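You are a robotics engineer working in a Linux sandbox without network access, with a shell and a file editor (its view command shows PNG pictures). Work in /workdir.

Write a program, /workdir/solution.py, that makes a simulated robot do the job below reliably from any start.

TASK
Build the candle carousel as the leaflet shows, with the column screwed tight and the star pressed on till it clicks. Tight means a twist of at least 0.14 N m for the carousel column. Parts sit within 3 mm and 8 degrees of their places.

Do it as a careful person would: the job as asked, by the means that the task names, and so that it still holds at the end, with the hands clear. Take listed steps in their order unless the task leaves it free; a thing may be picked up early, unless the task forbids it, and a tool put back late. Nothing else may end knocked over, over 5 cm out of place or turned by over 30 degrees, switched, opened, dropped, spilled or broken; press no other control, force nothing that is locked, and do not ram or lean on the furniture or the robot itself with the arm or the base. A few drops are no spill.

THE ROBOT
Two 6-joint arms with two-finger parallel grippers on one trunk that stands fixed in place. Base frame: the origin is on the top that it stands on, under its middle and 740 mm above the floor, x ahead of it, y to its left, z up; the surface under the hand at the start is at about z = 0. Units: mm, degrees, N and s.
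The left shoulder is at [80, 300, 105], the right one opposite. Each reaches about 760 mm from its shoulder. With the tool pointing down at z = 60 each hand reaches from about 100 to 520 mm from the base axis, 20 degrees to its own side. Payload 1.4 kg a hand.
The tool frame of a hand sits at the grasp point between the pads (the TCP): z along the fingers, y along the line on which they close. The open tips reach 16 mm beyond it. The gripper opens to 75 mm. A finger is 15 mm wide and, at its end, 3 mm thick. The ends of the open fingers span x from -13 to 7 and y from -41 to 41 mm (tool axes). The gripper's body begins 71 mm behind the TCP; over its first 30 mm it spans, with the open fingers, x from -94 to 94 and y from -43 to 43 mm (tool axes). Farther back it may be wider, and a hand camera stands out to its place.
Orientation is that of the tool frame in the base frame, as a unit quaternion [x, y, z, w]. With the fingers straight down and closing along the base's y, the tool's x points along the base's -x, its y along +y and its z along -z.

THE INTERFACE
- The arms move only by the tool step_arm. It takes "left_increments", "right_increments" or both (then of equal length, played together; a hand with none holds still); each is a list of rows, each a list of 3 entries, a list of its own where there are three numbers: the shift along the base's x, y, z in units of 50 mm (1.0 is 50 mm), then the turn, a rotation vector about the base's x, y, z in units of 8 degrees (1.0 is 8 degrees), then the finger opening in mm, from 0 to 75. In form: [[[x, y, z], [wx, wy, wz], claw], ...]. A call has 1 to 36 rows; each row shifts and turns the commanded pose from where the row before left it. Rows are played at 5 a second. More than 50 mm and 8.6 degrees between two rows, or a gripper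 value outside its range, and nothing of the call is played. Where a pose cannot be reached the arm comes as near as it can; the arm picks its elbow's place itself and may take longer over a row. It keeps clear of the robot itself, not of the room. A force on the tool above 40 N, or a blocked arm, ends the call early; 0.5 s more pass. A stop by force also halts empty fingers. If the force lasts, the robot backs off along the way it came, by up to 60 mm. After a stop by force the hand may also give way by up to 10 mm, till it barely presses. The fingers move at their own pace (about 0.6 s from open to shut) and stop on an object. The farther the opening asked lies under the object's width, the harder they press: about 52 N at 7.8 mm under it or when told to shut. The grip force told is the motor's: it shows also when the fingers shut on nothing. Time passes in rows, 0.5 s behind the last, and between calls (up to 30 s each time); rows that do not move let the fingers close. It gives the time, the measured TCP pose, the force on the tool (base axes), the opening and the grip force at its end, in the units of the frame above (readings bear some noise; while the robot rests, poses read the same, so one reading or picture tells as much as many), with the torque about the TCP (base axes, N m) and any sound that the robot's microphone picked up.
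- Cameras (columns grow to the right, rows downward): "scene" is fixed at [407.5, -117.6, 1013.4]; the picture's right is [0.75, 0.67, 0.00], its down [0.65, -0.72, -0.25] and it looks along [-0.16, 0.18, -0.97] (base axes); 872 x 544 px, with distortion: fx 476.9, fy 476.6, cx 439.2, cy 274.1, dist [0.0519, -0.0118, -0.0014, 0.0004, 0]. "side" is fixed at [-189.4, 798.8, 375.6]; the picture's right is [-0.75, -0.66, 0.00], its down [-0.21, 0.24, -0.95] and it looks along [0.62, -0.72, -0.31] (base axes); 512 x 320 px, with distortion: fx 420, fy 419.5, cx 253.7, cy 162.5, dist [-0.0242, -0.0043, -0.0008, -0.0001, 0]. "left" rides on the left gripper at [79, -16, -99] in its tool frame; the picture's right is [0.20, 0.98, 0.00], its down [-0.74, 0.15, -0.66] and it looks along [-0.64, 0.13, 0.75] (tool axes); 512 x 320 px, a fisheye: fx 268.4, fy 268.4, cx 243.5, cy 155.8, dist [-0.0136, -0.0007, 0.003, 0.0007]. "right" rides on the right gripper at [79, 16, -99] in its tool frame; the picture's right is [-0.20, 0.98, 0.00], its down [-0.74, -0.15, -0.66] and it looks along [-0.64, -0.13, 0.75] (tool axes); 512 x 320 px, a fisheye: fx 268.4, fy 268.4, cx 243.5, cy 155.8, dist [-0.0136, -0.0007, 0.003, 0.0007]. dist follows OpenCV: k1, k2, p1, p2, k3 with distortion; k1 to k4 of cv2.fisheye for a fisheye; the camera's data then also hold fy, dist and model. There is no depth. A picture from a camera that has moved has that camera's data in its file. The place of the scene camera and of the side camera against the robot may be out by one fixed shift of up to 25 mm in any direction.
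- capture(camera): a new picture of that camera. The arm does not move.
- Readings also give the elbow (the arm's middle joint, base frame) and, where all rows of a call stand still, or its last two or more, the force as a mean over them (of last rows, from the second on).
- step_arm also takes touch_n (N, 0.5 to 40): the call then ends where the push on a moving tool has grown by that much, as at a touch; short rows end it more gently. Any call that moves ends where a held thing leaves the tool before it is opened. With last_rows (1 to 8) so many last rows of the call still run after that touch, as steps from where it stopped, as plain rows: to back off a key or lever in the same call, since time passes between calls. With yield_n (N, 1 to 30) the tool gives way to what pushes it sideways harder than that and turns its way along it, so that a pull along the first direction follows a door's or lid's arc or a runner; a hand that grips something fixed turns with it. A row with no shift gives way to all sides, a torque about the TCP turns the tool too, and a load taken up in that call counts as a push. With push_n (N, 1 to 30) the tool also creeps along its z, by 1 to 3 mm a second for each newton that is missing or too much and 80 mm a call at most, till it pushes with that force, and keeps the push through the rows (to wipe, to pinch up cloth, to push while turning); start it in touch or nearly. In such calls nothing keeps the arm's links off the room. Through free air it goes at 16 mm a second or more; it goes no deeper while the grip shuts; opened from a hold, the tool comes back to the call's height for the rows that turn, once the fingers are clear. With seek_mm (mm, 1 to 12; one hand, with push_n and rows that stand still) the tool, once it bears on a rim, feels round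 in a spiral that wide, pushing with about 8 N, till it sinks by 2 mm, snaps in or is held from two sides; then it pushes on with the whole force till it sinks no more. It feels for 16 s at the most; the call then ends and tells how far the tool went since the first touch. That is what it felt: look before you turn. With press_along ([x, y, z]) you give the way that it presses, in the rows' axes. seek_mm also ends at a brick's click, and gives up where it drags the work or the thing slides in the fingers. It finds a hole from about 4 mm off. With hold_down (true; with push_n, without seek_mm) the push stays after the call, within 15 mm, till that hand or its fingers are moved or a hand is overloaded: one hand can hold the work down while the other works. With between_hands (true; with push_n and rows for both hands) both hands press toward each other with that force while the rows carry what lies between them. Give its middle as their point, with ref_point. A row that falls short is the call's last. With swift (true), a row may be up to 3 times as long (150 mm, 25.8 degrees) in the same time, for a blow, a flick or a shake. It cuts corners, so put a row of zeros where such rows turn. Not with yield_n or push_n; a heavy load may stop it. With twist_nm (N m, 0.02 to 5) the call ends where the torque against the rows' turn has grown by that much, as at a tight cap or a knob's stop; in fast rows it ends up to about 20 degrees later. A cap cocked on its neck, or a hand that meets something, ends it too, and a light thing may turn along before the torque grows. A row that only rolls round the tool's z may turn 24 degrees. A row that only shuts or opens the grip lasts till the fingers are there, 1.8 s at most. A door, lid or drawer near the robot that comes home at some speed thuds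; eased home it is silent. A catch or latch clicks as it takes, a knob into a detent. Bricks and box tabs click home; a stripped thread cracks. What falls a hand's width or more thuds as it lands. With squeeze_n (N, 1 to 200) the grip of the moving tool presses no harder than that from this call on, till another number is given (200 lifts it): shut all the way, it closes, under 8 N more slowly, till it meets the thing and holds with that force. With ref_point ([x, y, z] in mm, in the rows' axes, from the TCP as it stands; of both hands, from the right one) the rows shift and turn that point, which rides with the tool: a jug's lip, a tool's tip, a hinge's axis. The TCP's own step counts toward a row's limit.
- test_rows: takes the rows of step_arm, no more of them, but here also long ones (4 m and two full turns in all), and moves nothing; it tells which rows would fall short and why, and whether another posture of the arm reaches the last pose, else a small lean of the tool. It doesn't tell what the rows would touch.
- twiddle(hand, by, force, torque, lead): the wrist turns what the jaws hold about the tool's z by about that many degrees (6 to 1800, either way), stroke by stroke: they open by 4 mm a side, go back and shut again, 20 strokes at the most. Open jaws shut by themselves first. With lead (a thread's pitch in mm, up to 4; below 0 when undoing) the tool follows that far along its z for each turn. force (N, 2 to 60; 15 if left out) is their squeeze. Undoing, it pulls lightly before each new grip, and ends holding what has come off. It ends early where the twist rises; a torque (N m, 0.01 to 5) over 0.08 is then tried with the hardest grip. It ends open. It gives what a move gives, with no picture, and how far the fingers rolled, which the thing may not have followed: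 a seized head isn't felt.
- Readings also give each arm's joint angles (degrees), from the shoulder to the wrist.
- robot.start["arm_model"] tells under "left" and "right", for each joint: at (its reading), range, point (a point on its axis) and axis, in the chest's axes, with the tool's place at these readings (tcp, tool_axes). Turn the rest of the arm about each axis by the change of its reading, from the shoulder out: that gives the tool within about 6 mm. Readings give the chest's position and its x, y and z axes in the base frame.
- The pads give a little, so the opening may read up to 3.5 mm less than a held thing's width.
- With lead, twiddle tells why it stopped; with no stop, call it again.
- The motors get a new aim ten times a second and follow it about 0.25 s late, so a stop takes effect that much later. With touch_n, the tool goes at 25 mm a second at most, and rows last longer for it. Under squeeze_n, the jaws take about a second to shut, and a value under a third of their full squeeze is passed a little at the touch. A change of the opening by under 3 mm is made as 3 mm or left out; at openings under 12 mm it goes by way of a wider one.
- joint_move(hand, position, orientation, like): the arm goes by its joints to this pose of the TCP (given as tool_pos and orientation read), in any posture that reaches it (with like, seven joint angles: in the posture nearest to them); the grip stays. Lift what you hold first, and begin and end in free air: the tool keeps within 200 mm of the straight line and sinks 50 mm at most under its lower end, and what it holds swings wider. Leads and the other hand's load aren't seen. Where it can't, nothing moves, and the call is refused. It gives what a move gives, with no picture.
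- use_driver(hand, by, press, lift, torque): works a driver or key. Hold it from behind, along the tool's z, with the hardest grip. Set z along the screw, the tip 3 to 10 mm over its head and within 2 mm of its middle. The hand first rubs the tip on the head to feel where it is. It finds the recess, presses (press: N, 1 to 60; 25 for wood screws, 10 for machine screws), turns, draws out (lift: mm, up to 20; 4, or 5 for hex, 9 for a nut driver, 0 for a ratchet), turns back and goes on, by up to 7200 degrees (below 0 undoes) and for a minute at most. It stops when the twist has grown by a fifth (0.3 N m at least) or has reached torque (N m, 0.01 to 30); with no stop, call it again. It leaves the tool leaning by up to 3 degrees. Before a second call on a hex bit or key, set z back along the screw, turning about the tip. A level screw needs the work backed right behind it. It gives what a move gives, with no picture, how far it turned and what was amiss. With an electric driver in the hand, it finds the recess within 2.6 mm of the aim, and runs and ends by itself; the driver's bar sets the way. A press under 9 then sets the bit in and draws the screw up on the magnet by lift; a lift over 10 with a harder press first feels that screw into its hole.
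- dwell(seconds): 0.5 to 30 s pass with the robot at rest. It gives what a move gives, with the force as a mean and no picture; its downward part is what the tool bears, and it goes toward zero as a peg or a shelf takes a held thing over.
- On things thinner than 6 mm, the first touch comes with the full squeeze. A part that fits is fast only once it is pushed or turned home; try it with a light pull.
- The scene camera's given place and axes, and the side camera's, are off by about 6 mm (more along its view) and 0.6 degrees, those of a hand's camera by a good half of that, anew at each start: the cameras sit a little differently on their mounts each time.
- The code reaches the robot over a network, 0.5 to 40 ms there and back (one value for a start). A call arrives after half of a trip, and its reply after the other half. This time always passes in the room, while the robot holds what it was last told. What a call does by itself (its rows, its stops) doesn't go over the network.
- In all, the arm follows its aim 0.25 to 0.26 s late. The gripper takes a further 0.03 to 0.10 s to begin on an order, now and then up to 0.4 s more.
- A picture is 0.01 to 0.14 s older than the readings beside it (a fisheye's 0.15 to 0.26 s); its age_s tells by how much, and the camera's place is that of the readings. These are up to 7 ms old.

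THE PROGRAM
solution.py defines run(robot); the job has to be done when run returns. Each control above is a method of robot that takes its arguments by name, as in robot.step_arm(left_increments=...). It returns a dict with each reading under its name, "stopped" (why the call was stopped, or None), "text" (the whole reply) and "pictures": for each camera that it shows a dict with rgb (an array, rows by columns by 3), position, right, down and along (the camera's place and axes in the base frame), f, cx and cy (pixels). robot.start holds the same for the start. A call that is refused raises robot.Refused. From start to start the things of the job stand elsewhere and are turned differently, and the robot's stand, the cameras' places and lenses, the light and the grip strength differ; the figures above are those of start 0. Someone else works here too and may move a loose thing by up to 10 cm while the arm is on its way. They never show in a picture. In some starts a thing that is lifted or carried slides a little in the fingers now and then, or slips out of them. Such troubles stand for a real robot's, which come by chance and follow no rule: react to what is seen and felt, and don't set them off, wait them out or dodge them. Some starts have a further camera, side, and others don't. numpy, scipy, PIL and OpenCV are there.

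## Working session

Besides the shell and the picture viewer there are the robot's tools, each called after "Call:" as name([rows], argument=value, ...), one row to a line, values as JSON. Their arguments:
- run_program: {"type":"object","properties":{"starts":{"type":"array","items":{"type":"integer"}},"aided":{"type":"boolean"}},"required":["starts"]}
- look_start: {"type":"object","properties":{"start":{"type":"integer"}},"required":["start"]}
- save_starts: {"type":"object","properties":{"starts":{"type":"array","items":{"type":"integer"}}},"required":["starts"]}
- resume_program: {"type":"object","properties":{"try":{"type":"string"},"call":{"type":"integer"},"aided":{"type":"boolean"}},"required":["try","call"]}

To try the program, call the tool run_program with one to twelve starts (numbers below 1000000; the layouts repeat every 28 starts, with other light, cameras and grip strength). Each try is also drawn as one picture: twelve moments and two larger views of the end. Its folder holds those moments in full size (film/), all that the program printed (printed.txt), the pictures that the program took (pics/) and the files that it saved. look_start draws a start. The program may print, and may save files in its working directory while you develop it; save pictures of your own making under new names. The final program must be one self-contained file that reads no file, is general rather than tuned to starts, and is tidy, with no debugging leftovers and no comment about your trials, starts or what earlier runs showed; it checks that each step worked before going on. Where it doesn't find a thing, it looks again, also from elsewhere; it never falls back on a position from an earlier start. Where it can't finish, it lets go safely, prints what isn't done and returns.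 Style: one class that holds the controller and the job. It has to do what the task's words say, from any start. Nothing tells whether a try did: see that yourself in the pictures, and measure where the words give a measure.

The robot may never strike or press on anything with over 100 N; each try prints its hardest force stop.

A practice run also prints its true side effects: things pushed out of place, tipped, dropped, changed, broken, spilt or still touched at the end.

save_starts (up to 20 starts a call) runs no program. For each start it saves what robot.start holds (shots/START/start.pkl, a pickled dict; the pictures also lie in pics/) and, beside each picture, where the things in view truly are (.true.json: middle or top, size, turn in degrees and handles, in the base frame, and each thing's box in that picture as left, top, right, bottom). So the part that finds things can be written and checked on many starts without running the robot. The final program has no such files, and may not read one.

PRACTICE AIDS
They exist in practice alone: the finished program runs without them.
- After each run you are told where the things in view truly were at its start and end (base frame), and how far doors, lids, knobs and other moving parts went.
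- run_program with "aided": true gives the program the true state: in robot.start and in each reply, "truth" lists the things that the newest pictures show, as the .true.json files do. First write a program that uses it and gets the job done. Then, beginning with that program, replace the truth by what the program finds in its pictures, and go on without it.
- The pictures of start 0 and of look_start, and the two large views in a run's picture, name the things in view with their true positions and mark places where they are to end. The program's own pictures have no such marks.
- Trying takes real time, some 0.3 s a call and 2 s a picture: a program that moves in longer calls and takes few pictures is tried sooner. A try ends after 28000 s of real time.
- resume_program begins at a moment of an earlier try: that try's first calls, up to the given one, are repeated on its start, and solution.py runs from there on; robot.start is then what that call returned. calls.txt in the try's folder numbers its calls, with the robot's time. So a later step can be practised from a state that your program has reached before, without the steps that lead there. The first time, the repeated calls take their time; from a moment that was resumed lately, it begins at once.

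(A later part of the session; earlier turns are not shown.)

Call:
run_program(starts=[1019,1020,1021,1022,1023,1028,1033,1034,1036,1037,1038,1039], aided=false)

```text
start 1019: the program ran to its end; ended at 1351 s after 816 calls; force stops 0; side effects: none; picture: runs/048_start1019/film.png
truly, at the start (base frame, mm): carousel dish middle [344.0, 90.0, 21.0], turned -22.0 degrees; short red candle middle [252.0, 409.0, 51.0], turned -89.0 degrees; short red candle middle [253.0, 365.0, 51.0], turned -89.0 degrees; short red candle middle [254.0, 321.0, 51.0], turned -89.0 degrees; short red candle middle [255.0, 277.0, 51.0], turned -89.0 degrees; bell yoke middle [254.0, -338.0, 11.0], turned 3.0 degrees; chime bell middle [196.0, -214.0, 20.0], turned 40.0 degrees; chime bell middle [190.0, 17.0, 20.0], turned 98.0 degrees; carousel collar middle [390.0, 271.0, 19.0], turned -116.0 degrees; vane wheel middle [442.0, -210.0, 20.0], turned 161.0 degrees; carousel column middle [421.0, -49.0, 97.0], turned -89.0 degrees; top star middle [441.0, 244.0, 15.0], turned 86.0 degrees; candle rack middle [253.0, 343.0, 18.0], turned -89.0 degrees; carousel leaflet middle [600.0, 337.0, 133.0], turned -91.0 degrees; blue prep board middle [328.0, 94.0, 4.0], turned -89.0 degrees
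truly, at the end (base frame, mm): carousel dish middle [345.0, 92.0, 21.0], turned -22.0 degrees; short red candle middle [321.0, 150.0, 54.0], turned 173.0 degrees; short red candle middle [288.0, 69.0, 54.0], turned 81.0 degrees; short red candle middle [402.0, 116.0, 54.0], turned -68.0 degrees; short red candle middle [369.0, 36.0, 54.0], turned -113.0 degrees; bell yoke middle [346.0, 92.0, 137.0], turned 158.0 degrees; chime bell middle [300.0, 111.0, 141.0], turned 76.0 degrees; chime bell middle [392.0, 73.0, 141.0], turned 135.0 degrees; carousel collar middle [345.0, 92.0, 153.0], turned -167.0 degrees; vane wheel middle [346.0, 93.0, 176.0], turned 157.0 degrees; carousel column middle [345.0, 92.0, 111.0], turned -64.0 degrees; top star middle [345.0, 92.0, 215.0], turned 157.0 degrees; candle rack middle [252.0, 342.0, 18.0], turned -89.0 degrees; blue prep board middle [328.0, 94.0, 4.0], turned -89.0 degrees; carousel leaflet middle [600.0, 337.0, 133.0], turned -91.0 degrees
The carousel is built.

start 1020: the program ran to its end; ended at 1378 s after 816 calls; force stops 0; side effects: none; picture: runs/048_start1020/film.png
truly, at the start (base frame, mm): carousel dish middle [327.0, 92.0, 21.0], turned -89.0 degrees; short red candle middle [249.0, 406.0, 51.0], turned -89.0 degrees; short red candle middle [250.0, 362.0, 51.0], turned -89.0 degrees; short red candle middle [251.0, 318.0, 51.0], turned -89.0 degrees; short red candle middle [252.0, 274.0, 51.0], turned -89.0 degrees; bell yoke middle [184.0, -26.0, 23.0], turned 98.0 degrees; chime bell middle [180.0, -221.0, 19.0], turned 84.0 degrees; chime bell middle [212.0, -298.0, 20.0], turned 41.0 degrees; carousel collar middle [334.0, 414.0, 19.0], turned 95.0 degrees;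 vane wheel middle [427.0, -175.0, 20.0], turned 166.0 degrees; carousel column middle [421.0, -51.0, 97.0], turned -89.0 degrees; top star middle [441.0, 225.0, 15.0], turned -12.0 degrees; candle rack middle [251.0, 340.0, 18.0], turned -89.0 degrees; carousel leaflet middle [598.0, 342.0, 133.0], turned -92.0 degrees; blue prep board middle [327.0, 92.0, 4.0], turned -89.0 degrees
truly, at the end (base frame, mm): carousel dish middle [330.0, 101.0, 21.0], turned -94.0 degrees; short red candle middle [289.0, 147.0, 54.0], turned -74.0 degrees; short red candle middle [284.0, 60.0, 54.0], turned 99.0 degrees; short red candle middle [377.0, 141.0, 54.0], turned -62.0 degrees; short red candle middle [371.0, 54.0, 54.0], turned -124.0 degrees; bell yoke middle [330.0, 100.0, 137.0], turned 84.0 degrees; chime bell middle [325.0, 50.0, 141.0], turned -147.0 degrees; chime bell middle [335.0, 150.0, 141.0], turned 110.0 degrees; carousel collar middle [331.0, 101.0, 153.0], turned 40.0 degrees; vane wheel middle [331.0, 101.0, 176.0], turned 176.0 degrees; carousel column middle [330.0, 101.0, 111.0], turned -63.0 degrees; top star middle [330.0, 101.0, 215.0], turned 86.0 degrees; candle rack middle [250.0, 338.0, 18.0], turned -89.0 degrees; blue prep board middle [327.0, 92.0, 4.0], turned -89.0 degrees; carousel leaflet middle [598.0, 342.0, 133.0], turned -92.0 degrees
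candle 4: the dish is not where it was
The carousel is built.

start 1021: the program ran to its end; ended at 1224 s after 761 calls; force stops 0; side effects: none; picture: runs/048_start1021/film.png
truly, at the start (base frame, mm): carousel dish middle [340.0, 100.0, 21.0], turned -90.0 degrees; short red candle middle [270.0, 416.0, 51.0], turned -90.0 degrees; short red candle middle [270.0, 372.0, 51.0], turned -90.0 degrees; short red candle middle [270.0, 328.0, 51.0], turned -90.0 degrees; short red candle middle [270.0, 284.0, 51.0], turned -90.0 degrees; bell yoke middle [181.0, -117.0, 20.0], turned -75.0 degrees; chime bell middle [461.0, -113.0, 20.0], turned 57.0 degrees; chime bell middle [347.0, -151.0, 20.0], turned -104.0 degrees; carousel collar middle [324.0, 395.0, 19.0], turned 113.0 degrees; vane wheel middle [479.0, -238.0, 20.0], turned -116.0 degrees; carousel column middle [430.0, -45.0, 97.0], turned -90.0 degrees; top star middle [429.0, 428.0, 15.0], turned -166.0 degrees; candle rack middle [270.0, 350.0, 18.0], turned -90.0 degrees; carousel leaflet middle [606.0, 348.0, 133.0], turned -91.0 degrees; blue prep board middle [340.0, 100.0, 4.0], turned -90.0 degrees
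truly, at the end (base frame, mm): carousel dish middle [340.0, 101.0, 21.0], turned -91.0 degrees; short red candle middle [297.0, 146.0, 54.0], turned -166.0 degrees; short red candle middle [296.0, 59.0, 54.0], turned 105.0 degrees; short red candle middle [384.0, 144.0, 54.0], turned -45.0 degrees; short red candle middle [383.0, 57.0, 54.0], turned -122.0 degrees; bell yoke middle [340.0, 101.0, 137.0], turned -1.0 degrees; chime bell middle [391.0, 100.0, 141.0], turned 119.0 degrees; chime bell middle [290.0, 102.0, 141.0], turned -73.0 degrees; carousel collar middle [340.0, 101.0, 153.0], turned 67.0 degrees; vane wheel middle [340.0, 102.0, 176.0], turned -92.0 degrees; carousel column middle [340.0, 101.0, 111.0], turned -63.0 degrees; top star middle [340.0, 101.0, 215.0], turned -1.0 degrees; candle rack middle [271.0, 349.0, 18.0], turned -89.0 degrees; blue prep board middle [340.0, 100.0, 4.0], turned -90.0 degrees; carousel leaflet middle [606.0, 348.0, 133.0], turned -91.0 degrees
The carousel is built.

start 1022: the program ran to its end; ended at 1227 s after 742 calls; force stops 0; side effects: none; picture: runs/048_start1022/film.png
truly, at the start (base frame, mm): carousel dish middle [338.0, 39.0, 21.0], turned 99.0 degrees; short red candle middle [263.0, 336.0, 51.0], turned -91.0 degrees; short red candle middle [262.0, 292.0, 51.0], turned -91.0 degrees; short red candle middle [261.0, 248.0, 51.0], turned -91.0 degrees; short red candle middle [259.0, 204.0, 51.0], turned -91.0 degrees; bell yoke middle [182.0, -203.0, 23.0], turned 28.0 degrees; chime bell middle [180.0, -32.0, 20.0], turned 47.0 degrees; chime bell middle [232.0, -277.0, 20.0], turned -25.0 degrees; carousel collar middle [443.0, 373.0, 19.0], turned -79.0 degrees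; vane wheel middle [412.0, -241.0, 20.0], turned -148.0 degrees; carousel column middle [411.0, -129.0, 97.0], turned -91.0 degrees; top star middle [386.0, 273.0, 15.0], turned 151.0 degrees; candle rack middle [261.0, 270.0, 18.0], turned -91.0 degrees; carousel leaflet middle [588.0, 200.0, 133.0], turned -90.0 degrees; blue prep board middle [325.0, 18.0, 4.0], turned -91.0 degrees
truly, at the end (base frame, mm): carousel dish middle [339.0, 38.0, 21.0], turned 99.0 degrees; short red candle middle [288.0, 75.0, 54.0], turned -155.0 degrees; short red candle middle [374.0, 89.0, 54.0], turned -36.0 degrees; short red candle middle [302.0, -12.0, 54.0], turned -110.0 degrees; short red candle middle [389.0, 2.0, 54.0], turned -97.0 degrees; bell yoke middle [339.0, 38.0, 137.0], turned 99.0 degrees; chime bell middle [331.0, 87.0, 141.0], turned 71.0 degrees; chime bell middle [346.0, -11.0, 141.0], turned 61.0 degrees; carousel collar middle [339.0, 38.0, 153.0], turned -135.0 degrees; vane wheel middle [339.0, 39.0, 176.0], turned -127.0 degrees; carousel column middle [339.0, 38.0, 111.0], turned -85.0 degrees; top star middle [339.0, 38.0, 215.0], turned 100.0 degrees; candle rack middle [260.0, 270.0, 18.0], turned -92.0 degrees; carousel leaflet middle [588.0, 200.0, 133.0], turned -90.0 degrees; blue prep board middle [325.0, 18.0, 4.0], turned -91.0 degrees
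collar: the collar has turned in the left hand
The carousel is built.

start 1023: the program ran to its end; ended at 1307 s after 792 calls; force stops 0; side effects: none; picture: runs/048_start1023/film.png
truly, at the start (base frame, mm): carousel dish middle [336.0, 108.0, 21.0], turned -90.0 degrees; short red candle middle [266.0, 423.0, 51.0], turned -90.0 degrees; short red candle middle [266.0, 379.0, 51.0], turned -90.0 degrees; short red candle middle [266.0, 335.0, 51.0], turned -90.0 degrees; short red candle middle [266.0, 291.0, 51.0], turned -90.0 degrees; bell yoke middle [291.0, -79.0, 23.0], turned 76.0 degrees; chime bell middle [193.0, -110.0, 20.0], turned 57.0 degrees; chime bell middle [235.0, -289.0, 20.0], turned 124.0 degrees; carousel collar middle [352.0, 287.0, 19.0], turned 80.0 degrees; vane wheel middle [483.0, -166.0, 20.0], turned -102.0 degrees; carousel column middle [427.0, -37.0, 97.0], turned -90.0 degrees; top star middle [355.0, 344.0, 15.0], turned -28.0 degrees; candle rack middle [266.0, 357.0, 18.0], turned -90.0 degrees; carousel leaflet middle [600.0, 235.0, 133.0], turned -90.0 degrees; blue prep board middle [336.0, 108.0, 4.0], turned -90.0 degrees; grey prep board middle [205.0, 100.0, -231.0], turned -90.0 degrees
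truly, at the end (base frame, mm): carousel dish middle [337.0, 107.0, 21.0], turned -90.0 degrees; short red candle middle [293.0, 151.0, 54.0], turned -165.0 degrees; short red candle middle [293.0, 63.0, 54.0], turned 177.0 degrees; short red candle middle [381.0, 150.0, 54.0], turned -145.0 degrees; short red candle middle [381.0, 63.0, 54.0], turned -122.0 degrees; bell yoke middle [337.0, 107.0, 137.0], turned 94.0 degrees; chime bell middle [341.0, 57.0, 141.0], turned 152.0 degrees; chime bell middle [334.0, 156.0, 141.0], turned 176.0 degrees; carousel collar middle [337.0, 106.0, 153.0], turned 77.0 degrees; vane wheel middle [338.0, 107.0, 176.0], turned -44.0 degrees; carousel column middle [337.0, 107.0, 111.0], turned -60.0 degrees; top star middle [337.0, 107.0, 215.0], turned 90.0 degrees; candle rack middle [266.0, 356.0, 18.0], turned -90.0 degrees; blue prep board middle [337.0, 107.0, 4.0], turned -90.0 degrees
column: the right hand was held up: stopped in row 9 (right hand): the held thing left the tool; the commanded pose is now the measured one
The carousel is built.

start 1028: the program ran to its end; ended at 1263 s after 774 calls; force stops 0; side effects: none; picture: runs/048_start1028/film.png
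truly, at the start (base frame, mm): carousel dish middle [328.0, 123.0, 21.0], turned 96.0 degrees; short red candle middle [245.0, 429.0, 51.0], turned -90.0 degrees; short red candle middle [245.0, 385.0, 51.0], turned -90.0 degrees; short red candle middle [245.0, 341.0, 51.0], turned -90.0 degrees; short red candle middle [245.0, 297.0, 51.0], turned -90.0 degrees; bell yoke middle [254.0, -84.0, 23.0], turned 136.0 degrees; chime bell middle [191.0, -192.0, 20.0], turned -104.0 degrees; chime bell middle [404.0, -265.0, 20.0], turned 131.0 degrees; carousel collar middle [325.0, 403.0, 19.0], turned -74.0 degrees; vane wheel middle [296.0, -260.0, 20.0], turned -178.0 degrees; carousel column middle [406.0, -32.0, 97.0], turned -90.0 degrees; top star middle [372.0, 378.0, 15.0], turned -147.0 degrees; candle rack middle [245.0, 363.0, 18.0], turned -90.0 degrees; carousel leaflet middle [588.0, 370.0, 133.0], turned -92.0 degrees; blue prep board middle [316.0, 113.0, 4.0], turned -90.0 degrees
truly, at the end (base frame, mm): carousel dish middle [329.0, 124.0, 21.0], turned 96.0 degrees; short red candle middle [281.0, 163.0, 54.0], turned -178.0 degrees; short red candle middle [289.0, 76.0, 54.0], turned 110.0 degrees; short red candle middle [367.0, 172.0, 54.0], turned -29.0 degrees; short red candle middle [376.0, 84.0, 54.0], turned -120.0 degrees; bell yoke middle [329.0, 124.0, 137.0], turned -174.0 degrees; chime bell middle [379.0, 130.0, 141.0], turned -39.0 degrees; chime bell middle [279.0, 119.0, 141.0], turned -164.0 degrees; carousel collar middle [328.0, 123.0, 153.0], turned -82.0 degrees; vane wheel middle [329.0, 124.0, 176.0], turned -129.0 degrees; carousel column middle [329.0, 124.0, 111.0], turned -84.0 degrees; top star middle [329.0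, 124.0, 215.0], turned 6.0 degrees; candle rack middle [245.0, 362.0, 18.0], turned -90.0 degrees; blue prep board middle [316.0, 113.0, 4.0], turned -90.0 degrees; carousel leaflet middle [588.0, 370.0, 133.0], turned -92.0 degrees
The carousel is built.

start 1033: the program ran to its end; ended at 1518 s after 814 calls; force stops 0; side effects: none; picture: runs/048_start1033/film.png
truly, at the start (base frame, mm): carousel dish middle [290.0, 150.0, 21.0], turned -90.0 degrees; short red candle middle [220.0, 466.0, 51.0], turned -90.0 degrees; short red candle middle [220.0, 422.0, 51.0], turned -90.0 degrees; short red candle middle [220.0, 378.0, 51.0], turned -90.0 degrees; short red candle middle [220.0, 334.0, 51.0], turned -90.0 degrees; bell yoke middle [153.0, -6.0, 23.0], turned -169.0 degrees; chime bell middle [147.0, -226.0, 20.0], turned 93.0 degrees; chime bell middle [263.0, -224.0, 20.0], turned 89.0 degrees; carousel collar middle [381.0, 483.0, 19.0], turned -73.0 degrees; vane wheel middle [434.0, -167.0, 20.0], turned -128.0 degrees; carousel column middle [380.0, 5.0, 97.0], turned -90.0 degrees; top star middle [305.0, 532.0, 15.0], turned -83.0 degrees; candle rack middle [220.0, 400.0, 18.0], turned -90.0 degrees; carousel leaflet middle [543.0, 354.0, 133.0], turned -90.0 degrees; blue prep board middle [290.0, 150.0, 4.0], turned -90.0 degrees
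truly, at the end (base frame, mm): carousel dish middle [290.0, 151.0, 21.0], turned -90.0 degrees; short red candle middle [246.0, 194.0, 54.0], turned -105.0 degrees; short red candle middle [246.0, 107.0, 54.0], turned 103.0 degrees; short red candle middle [334.0, 194.0, 54.0], turned -166.0 degrees; short red candle middle [334.0, 107.0, 54.0], turned -104.0 degrees; bell yoke middle [290.0, 150.0, 137.0], turned -90.0 degrees; chime bell middle [290.0, 100.0, 141.0], turned -162.0 degrees; chime bell middle [290.0, 200.0, 141.0], turned 134.0 degrees; carousel collar middle [290.0, 150.0, 153.0], turned -133.0 degrees; vane wheel middle [290.0, 151.0, 176.0], turned -90.0 degrees; carousel column middle [290.0, 151.0, 111.0], turned -75.0 degrees; top star middle [290.0, 151.0, 215.0], turned 90.0 degrees; candle rack middle [218.0, 400.0, 18.0], turned -90.0 degrees; blue prep board middle [290.0, 150.0, 4.0], turned -90.0 degrees; carousel leaflet middle [543.0, 354.0, 133.0], turned -90.0 degrees
star: the star needs another grip
The carousel is built.

start 1034: the program ran to its end; ended at 1241 s after 736 calls; force stops 0; side effects: none; picture: runs/048_start1034/film.png
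truly, at the start (base frame, mm): carousel dish middle [313.0, 114.0, 21.0], turned -167.0 degrees; short red candle middle [256.0, 396.0, 51.0], turned -90.0 degrees; short red candle middle [256.0, 352.0, 51.0], turned -90.0 degrees; short red candle middle [256.0, 308.0, 51.0], turned -90.0 degrees; short red candle middle [256.0, 264.0, 51.0], turned -90.0 degrees; bell yoke middle [299.0, -284.0, 23.0], turned 103.0 degrees; chime bell middle [240.0, -298.0, 20.0], turned -76.0 degrees; chime bell middle [295.0, -62.0, 20.0], turned -70.0 degrees; carousel collar middle [358.0, 388.0, 19.0], turned -78.0 degrees; vane wheel middle [471.0, -227.0, 20.0], turned -113.0 degrees; carousel column middle [414.0, -65.0, 97.0], turned -90.0 degrees; top star middle [358.0, 476.0, 15.0], turned 85.0 degrees; candle rack middle [256.0, 330.0, 18.0], turned -90.0 degrees; carousel leaflet middle [588.0, 300.0, 133.0], turned -90.0 degrees; blue prep board middle [325.0, 80.0, 4.0], turned -90.0 degrees
truly, at the end (base frame, mm): carousel dish middle [313.0, 115.0, 21.0], turned -168.0 degrees; short red candle middle [261.0, 149.0, 54.0], turned -124.0 degrees; short red candle middle [347.0, 167.0, 54.0], turned -33.0 degrees; short red candle middle [279.0, 64.0, 54.0], turned -122.0 degrees; short red candle middle [365.0, 82.0, 54.0], turned -108.0 degrees; bell yoke middle [314.0, 115.0, 137.0], turned 102.0 degrees; chime bell middle [324.0, 66.0, 141.0], turned -96.0 degrees; chime bell middle [304.0, 165.0, 141.0], turned -43.0 degrees; carousel collar middle [313.0, 115.0, 153.0], turned -95.0 degrees; vane wheel middle [313.0, 116.0, 176.0], turned -78.0 degrees; carousel column middle [313.0, 115.0, 111.0], turned -64.0 degrees; top star middle [313.0,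 115.0, 215.0], turned 101.0 degrees; candle rack middle [256.0, 330.0, 18.0], turned -90.0 degrees; blue prep board middle [325.0, 80.0, 4.0], turned -90.0 degrees; carousel leaflet middle [588.0, 300.0, 133.0], turned -90.0 degrees
bell 2: no grip brings the bell 2 to its place
The carousel is built.

start 1036: the program ran to its end; ended at 1248 s after 760 calls; force stops 0; side effects: none; picture: runs/048_start1036/film.png
truly, at the start (base frame, mm): carousel dish middle [316.0, 99.0, 21.0], turned -78.0 degrees; short red candle middle [270.0, 416.0, 51.0], turned -90.0 degrees; short red candle middle [270.0, 372.0, 51.0], turned -90.0 degrees; short red candle middle [270.0, 328.0, 51.0], turned -90.0 degrees; short red candle middle [270.0, 284.0, 51.0], turned -90.0 degrees; bell yoke middle [259.0, -118.0, 23.0], turned -17.0 degrees; chime bell middle [216.0, -197.0, 20.0], turned 78.0 degrees; chime bell middle [374.0, -283.0, 20.0], turned -86.0 degrees; carousel collar middle [379.0, 306.0, 19.0], turned 54.0 degrees; vane wheel middle [496.0, -212.0, 19.0], turned 115.0 degrees; carousel column middle [430.0, -45.0, 97.0], turned -90.0 degrees; top star middle [328.0, 465.0, 15.0], turned -45.0 degrees; candle rack middle [270.0, 350.0, 18.0], turned -90.0 degrees; carousel leaflet middle [600.0, 301.0, 133.0], turned -89.0 degrees; blue prep board middle [340.0, 100.0, 4.0], turned -90.0 degrees
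truly, at the end (base frame, mm): carousel dish middle [316.0, 99.0, 21.0], turned -79.0 degrees; short red candle middle [265.0, 134.0, 54.0], turned -170.0 degrees; short red candle middle [351.0, 151.0, 54.0], turned -154.0 degrees; short red candle middle [282.0, 48.0, 54.0], turned -141.0 degrees; short red candle middle [368.0, 65.0, 54.0], turned -108.0 degrees; bell yoke middle [316.0, 99.0, 137.0], turned -79.0 degrees; chime bell middle [307.0, 148.0, 141.0], turned 118.0 degrees; chime bell middle [325.0, 50.0, 141.0], turned -30.0 degrees; carousel collar middle [316.0, 99.0, 153.0], turned -11.0 degrees; vane wheel middle [316.0, 100.0, 176.0], turned 145.0 degrees; carousel column middle [316.0, 99.0, 111.0], turned -61.0 degrees; top star middle [316.0, 99.0, 215.0], turned 102.0 degrees; candle rack middle [270.0, 349.0, 18.0], turned -90.0 degrees; blue prep board middle [340.0, 100.0, 4.0], turned -90.0 degrees; carousel leaflet middle [600.0, 301.0, 133.0], turned -89.0 degrees
The carousel is built.

start 1037: the program ran to its end; ended at 1565 s after 848 calls; force stops 0; side effects: none; picture: runs/048_start1037/film.png
truly, at the start (base frame, mm): carousel dish middle [364.0, 8.0, 21.0], turned 90.0 degrees; short red candle middle [270.0, 316.0, 51.0], turned -90.0 degrees; short red candle middle [270.0, 272.0, 51.0], turned -90.0 degrees; short red candle middle [270.0, 228.0, 51.0], turned -90.0 degrees; short red candle middle [270.0, 184.0, 51.0], turned -90.0 degrees; bell yoke middle [261.0, -268.0, 23.0], turned -134.0 degrees; chime bell middle [179.0, -383.0, 17.0], turned -129.0 degrees; chime bell middle [339.0, -148.0, 20.0], turned -2.0 degrees; carousel collar middle [414.0, 153.0, 19.0], turned 8.0 degrees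; vane wheel middle [466.0, -281.0, 20.0], turned 55.0 degrees; carousel column middle [430.0, -145.0, 97.0], turned -90.0 degrees; top star middle [418.0, 236.0, 15.0], turned 132.0 degrees; candle rack middle [270.0, 250.0, 18.0], turned -90.0 degrees; carousel leaflet middle [588.0, 200.0, 133.0], turned -90.0 degrees; blue prep board middle [340.0, 0.0, 4.0], turned -90.0 degrees
truly, at the end (base frame, mm): carousel dish middle [364.0, 9.0, 21.0], turned 88.0 degrees; short red candle middle [321.0, 54.0, 54.0], turned -167.0 degrees; short red candle middle [319.0, -33.0, 54.0], turned -123.0 degrees; short red candle middle [409.0, 51.0, 54.0], turned -46.0 degrees; short red candle middle [406.0, -36.0, 54.0], turned -110.0 degrees; bell yoke middle [364.0, 8.0, 137.0], turned -92.0 degrees; chime bell middle [366.0, 58.0, 141.0], turned -131.0 degrees; chime bell middle [362.0, -42.0, 141.0], turned 41.0 degrees; carousel collar middle [364.0, 8.0, 153.0], turned -37.0 degrees; vane wheel middle [364.0, 9.0, 176.0], turned 88.0 degrees; carousel column middle [364.0, 9.0, 111.0], turned -91.0 degrees; top star middle [364.0, 9.0, 215.0], turned 88.0 degrees; candle rack middle [270.0, 248.0, 18.0], turned -90.0 degrees; carousel leaflet middle [588.0, 200.0, 133.0], turned -90.0 degrees
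bell: the bell is not where it was
bell 2: no free way for the left hand
The carousel is built.

start 1038: the program ran to its end; ended at 1288 s after 781 calls; force stops 0; side effects: none; picture: runs/048_start1038/film.png
truly, at the start (base frame, mm): carousel dish middle [340.0, 100.0, 21.0], turned -90.0 degrees; short red candle middle [270.0, 416.0, 51.0], turned -90.0 degrees; short red candle middle [270.0, 372.0, 51.0], turned -90.0 degrees; short red candle middle [270.0, 328.0, 51.0], turned -90.0 degrees; short red candle middle [270.0, 284.0, 51.0], turned -90.0 degrees; bell yoke middle [184.0, -68.0, 22.0], turned -179.0 degrees; chime bell middle [333.0, -296.0, 20.0], turned 54.0 degrees; chime bell middle [252.0, -117.0, 20.0], turned 7.0 degrees; carousel collar middle [386.0, 345.0, 19.0], turned 177.0 degrees; vane wheel middle [448.0, -166.0, 20.0], turned -171.0 degrees; carousel column middle [430.0, -45.0, 97.0], turned -90.0 degrees; top star middle [355.0, 269.0, 15.0], turned 150.0 degrees; candle rack middle [270.0, 350.0, 18.0], turned -90.0 degrees; carousel leaflet middle [598.0, 306.0, 133.0], turned -91.0 degrees; blue prep board middle [340.0, 100.0, 4.0], turned -90.0 degrees
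truly, at the end (base frame, mm): carousel dish middle [340.0, 102.0, 21.0], turned -91.0 degrees; short red candle middle [298.0, 147.0, 54.0], turned -167.0 degrees; short red candle middle [295.0, 60.0, 54.0], turned 101.0 degrees; short red candle middle [385.0, 145.0, 54.0], turned -46.0 degrees; short red candle middle [383.0, 57.0, 54.0], turned -121.0 degrees; bell yoke middle [341.0, 102.0, 137.0], turned 178.0 degrees; chime bell middle [291.0, 104.0, 141.0], turned 115.0 degrees; chime bell middle [391.0, 101.0, 141.0], turned 45.0 degrees; carousel collar middle [340.0, 102.0, 153.0], turned 132.0 degrees; vane wheel middle [341.0, 102.0, 176.0], turned -137.0 degrees; carousel column middle [340.0, 102.0, 111.0], turned -60.0 degrees; top star middle [340.0, 102.0, 215.0], turned 0.0 degrees; candle rack middle [270.0, 349.0, 18.0], turned -90.0 degrees; blue prep board middle [340.0, 100.0, 4.0], turned -90.0 degrees; carousel leaflet middle [598.0, 306.0, 133.0], turned -91.0 degrees
yoke: the left hand was held up: stopped in row 8 (left hand): the held thing left the tool; the commanded pose is now the measured one
bell 2: the bell 2 is not where it was
The carousel is built.

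start 1039: the program ran to its end; ended at 1497 s after 702 calls; force stops 0; side effects: none; picture: runs/048_start1039/film.png
truly, at the start (base frame, mm): carousel dish middle [282.0, -65.0, 21.0], turned -118.0 degrees; short red candle middle [220.0, 216.0, 51.0], turned -90.0 degrees; short red candle middle [220.0, 172.0, 51.0], turned -90.0 degrees; short red candle middle [220.0, 128.0, 51.0], turned -90.0 degrees; short red candle middle [220.0, 84.0, 51.0], turned -90.0 degrees; bell yoke middle [128.0, -243.0, 18.0], turned 94.0 degrees; chime bell middle [145.0, -479.0, 20.0], turned 69.0 degrees; chime bell middle [180.0, -336.0, 20.0], turned -88.0 degrees; carousel collar middle [406.0, 199.0, 19.0], turned -80.0 degrees; vane wheel middle [398.0, -380.0, 20.0], turned -42.0 degrees; carousel column middle [380.0, -245.0, 97.0], turned -90.0 degrees; top star middle [387.0, 252.0, 15.0], turned -39.0 degrees; carousel leaflet middle [545.0, 117.0, 133.0], turned -90.0 degrees; candle rack middle [220.0, 150.0, 18.0], turned -90.0 degrees; blue prep board middle [290.0, -100.0, 4.0], turned -90.0 degrees
truly, at the end (base frame, mm): carousel dish middle [284.0, -66.0, 21.0], turned -120.0 degrees; short red candle middle [267.0, -7.0, 54.0], turned -166.0 degrees; short red candle middle [224.0, -83.0, 54.0], turned -151.0 degrees; short red candle middle [344.0, -50.0, 54.0], turned -103.0 degrees; short red candle middle [301.0, -126.0, 54.0], turned -90.0 degrees; bell yoke middle [127.0, -248.0, 18.0], turned 91.0 degrees; chime bell middle [145.0, -479.0, 20.0], turned 69.0 degrees; chime bell middle [180.0, -336.0, 20.0], turned -88.0 degrees; carousel collar middle [406.0, 199.0, 19.0], turned -80.0 degrees; vane wheel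 middle [398.0, -380.0, 20.0], turned -42.0 degrees; carousel column middle [284.0, -66.0, 111.0], turned -89.0 degrees; top star middle [387.0, 252.0, 15.0], turned -39.0 degrees; candle rack middle [221.0, 148.0, 18.0], turned -89.0 degrees; carousel leaflet middle [545.0, 117.0, 133.0], turned -90.0 degrees
yoke: something is in the way of the left hand
yoke: no grip brings the yoke to its place
yoke: the left hand was held up: out of reach
yoke: the yoke needs another grip
yoke: the yoke needs another grip
yoke: no grip brings the yoke to its place
yoke: no grip brings the yoke to its place
yoke: no grip brings the yoke to its place
yoke: something is in the way of the left hand
Stopped: the yoke can't be mounted
Not done: the wheel is not mounted, the yoke is not mounted, the star is not mounted, the collar is not mounted, the bell is not mounted, the bell 2 is not mounted
```

View /workdir/runs/048_start1039/film.png

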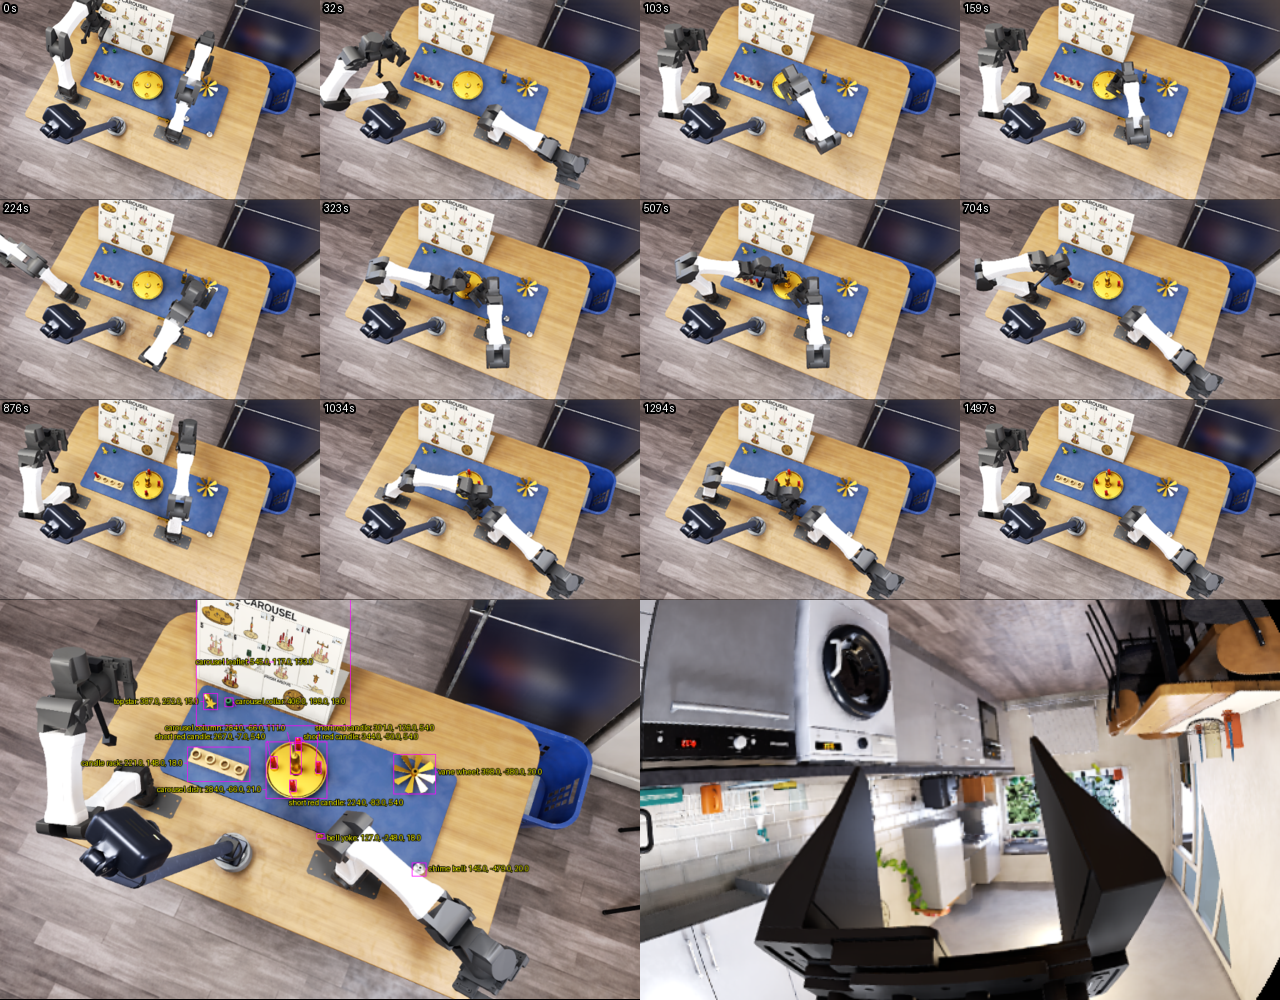

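```bash
cd /workdir && wc -l src/*.py && ls runs/048_start1039 | head
```

```text
   369 src/a_geometry.py
   161 src/b_parts.py
   263 src/c_see.py
   336 src/d_move.py
   317 src/e_find.py
   556 src/f_job.py
  2002 total
calls.txt
film
film.png
pics
printed.txt
solution.py
```

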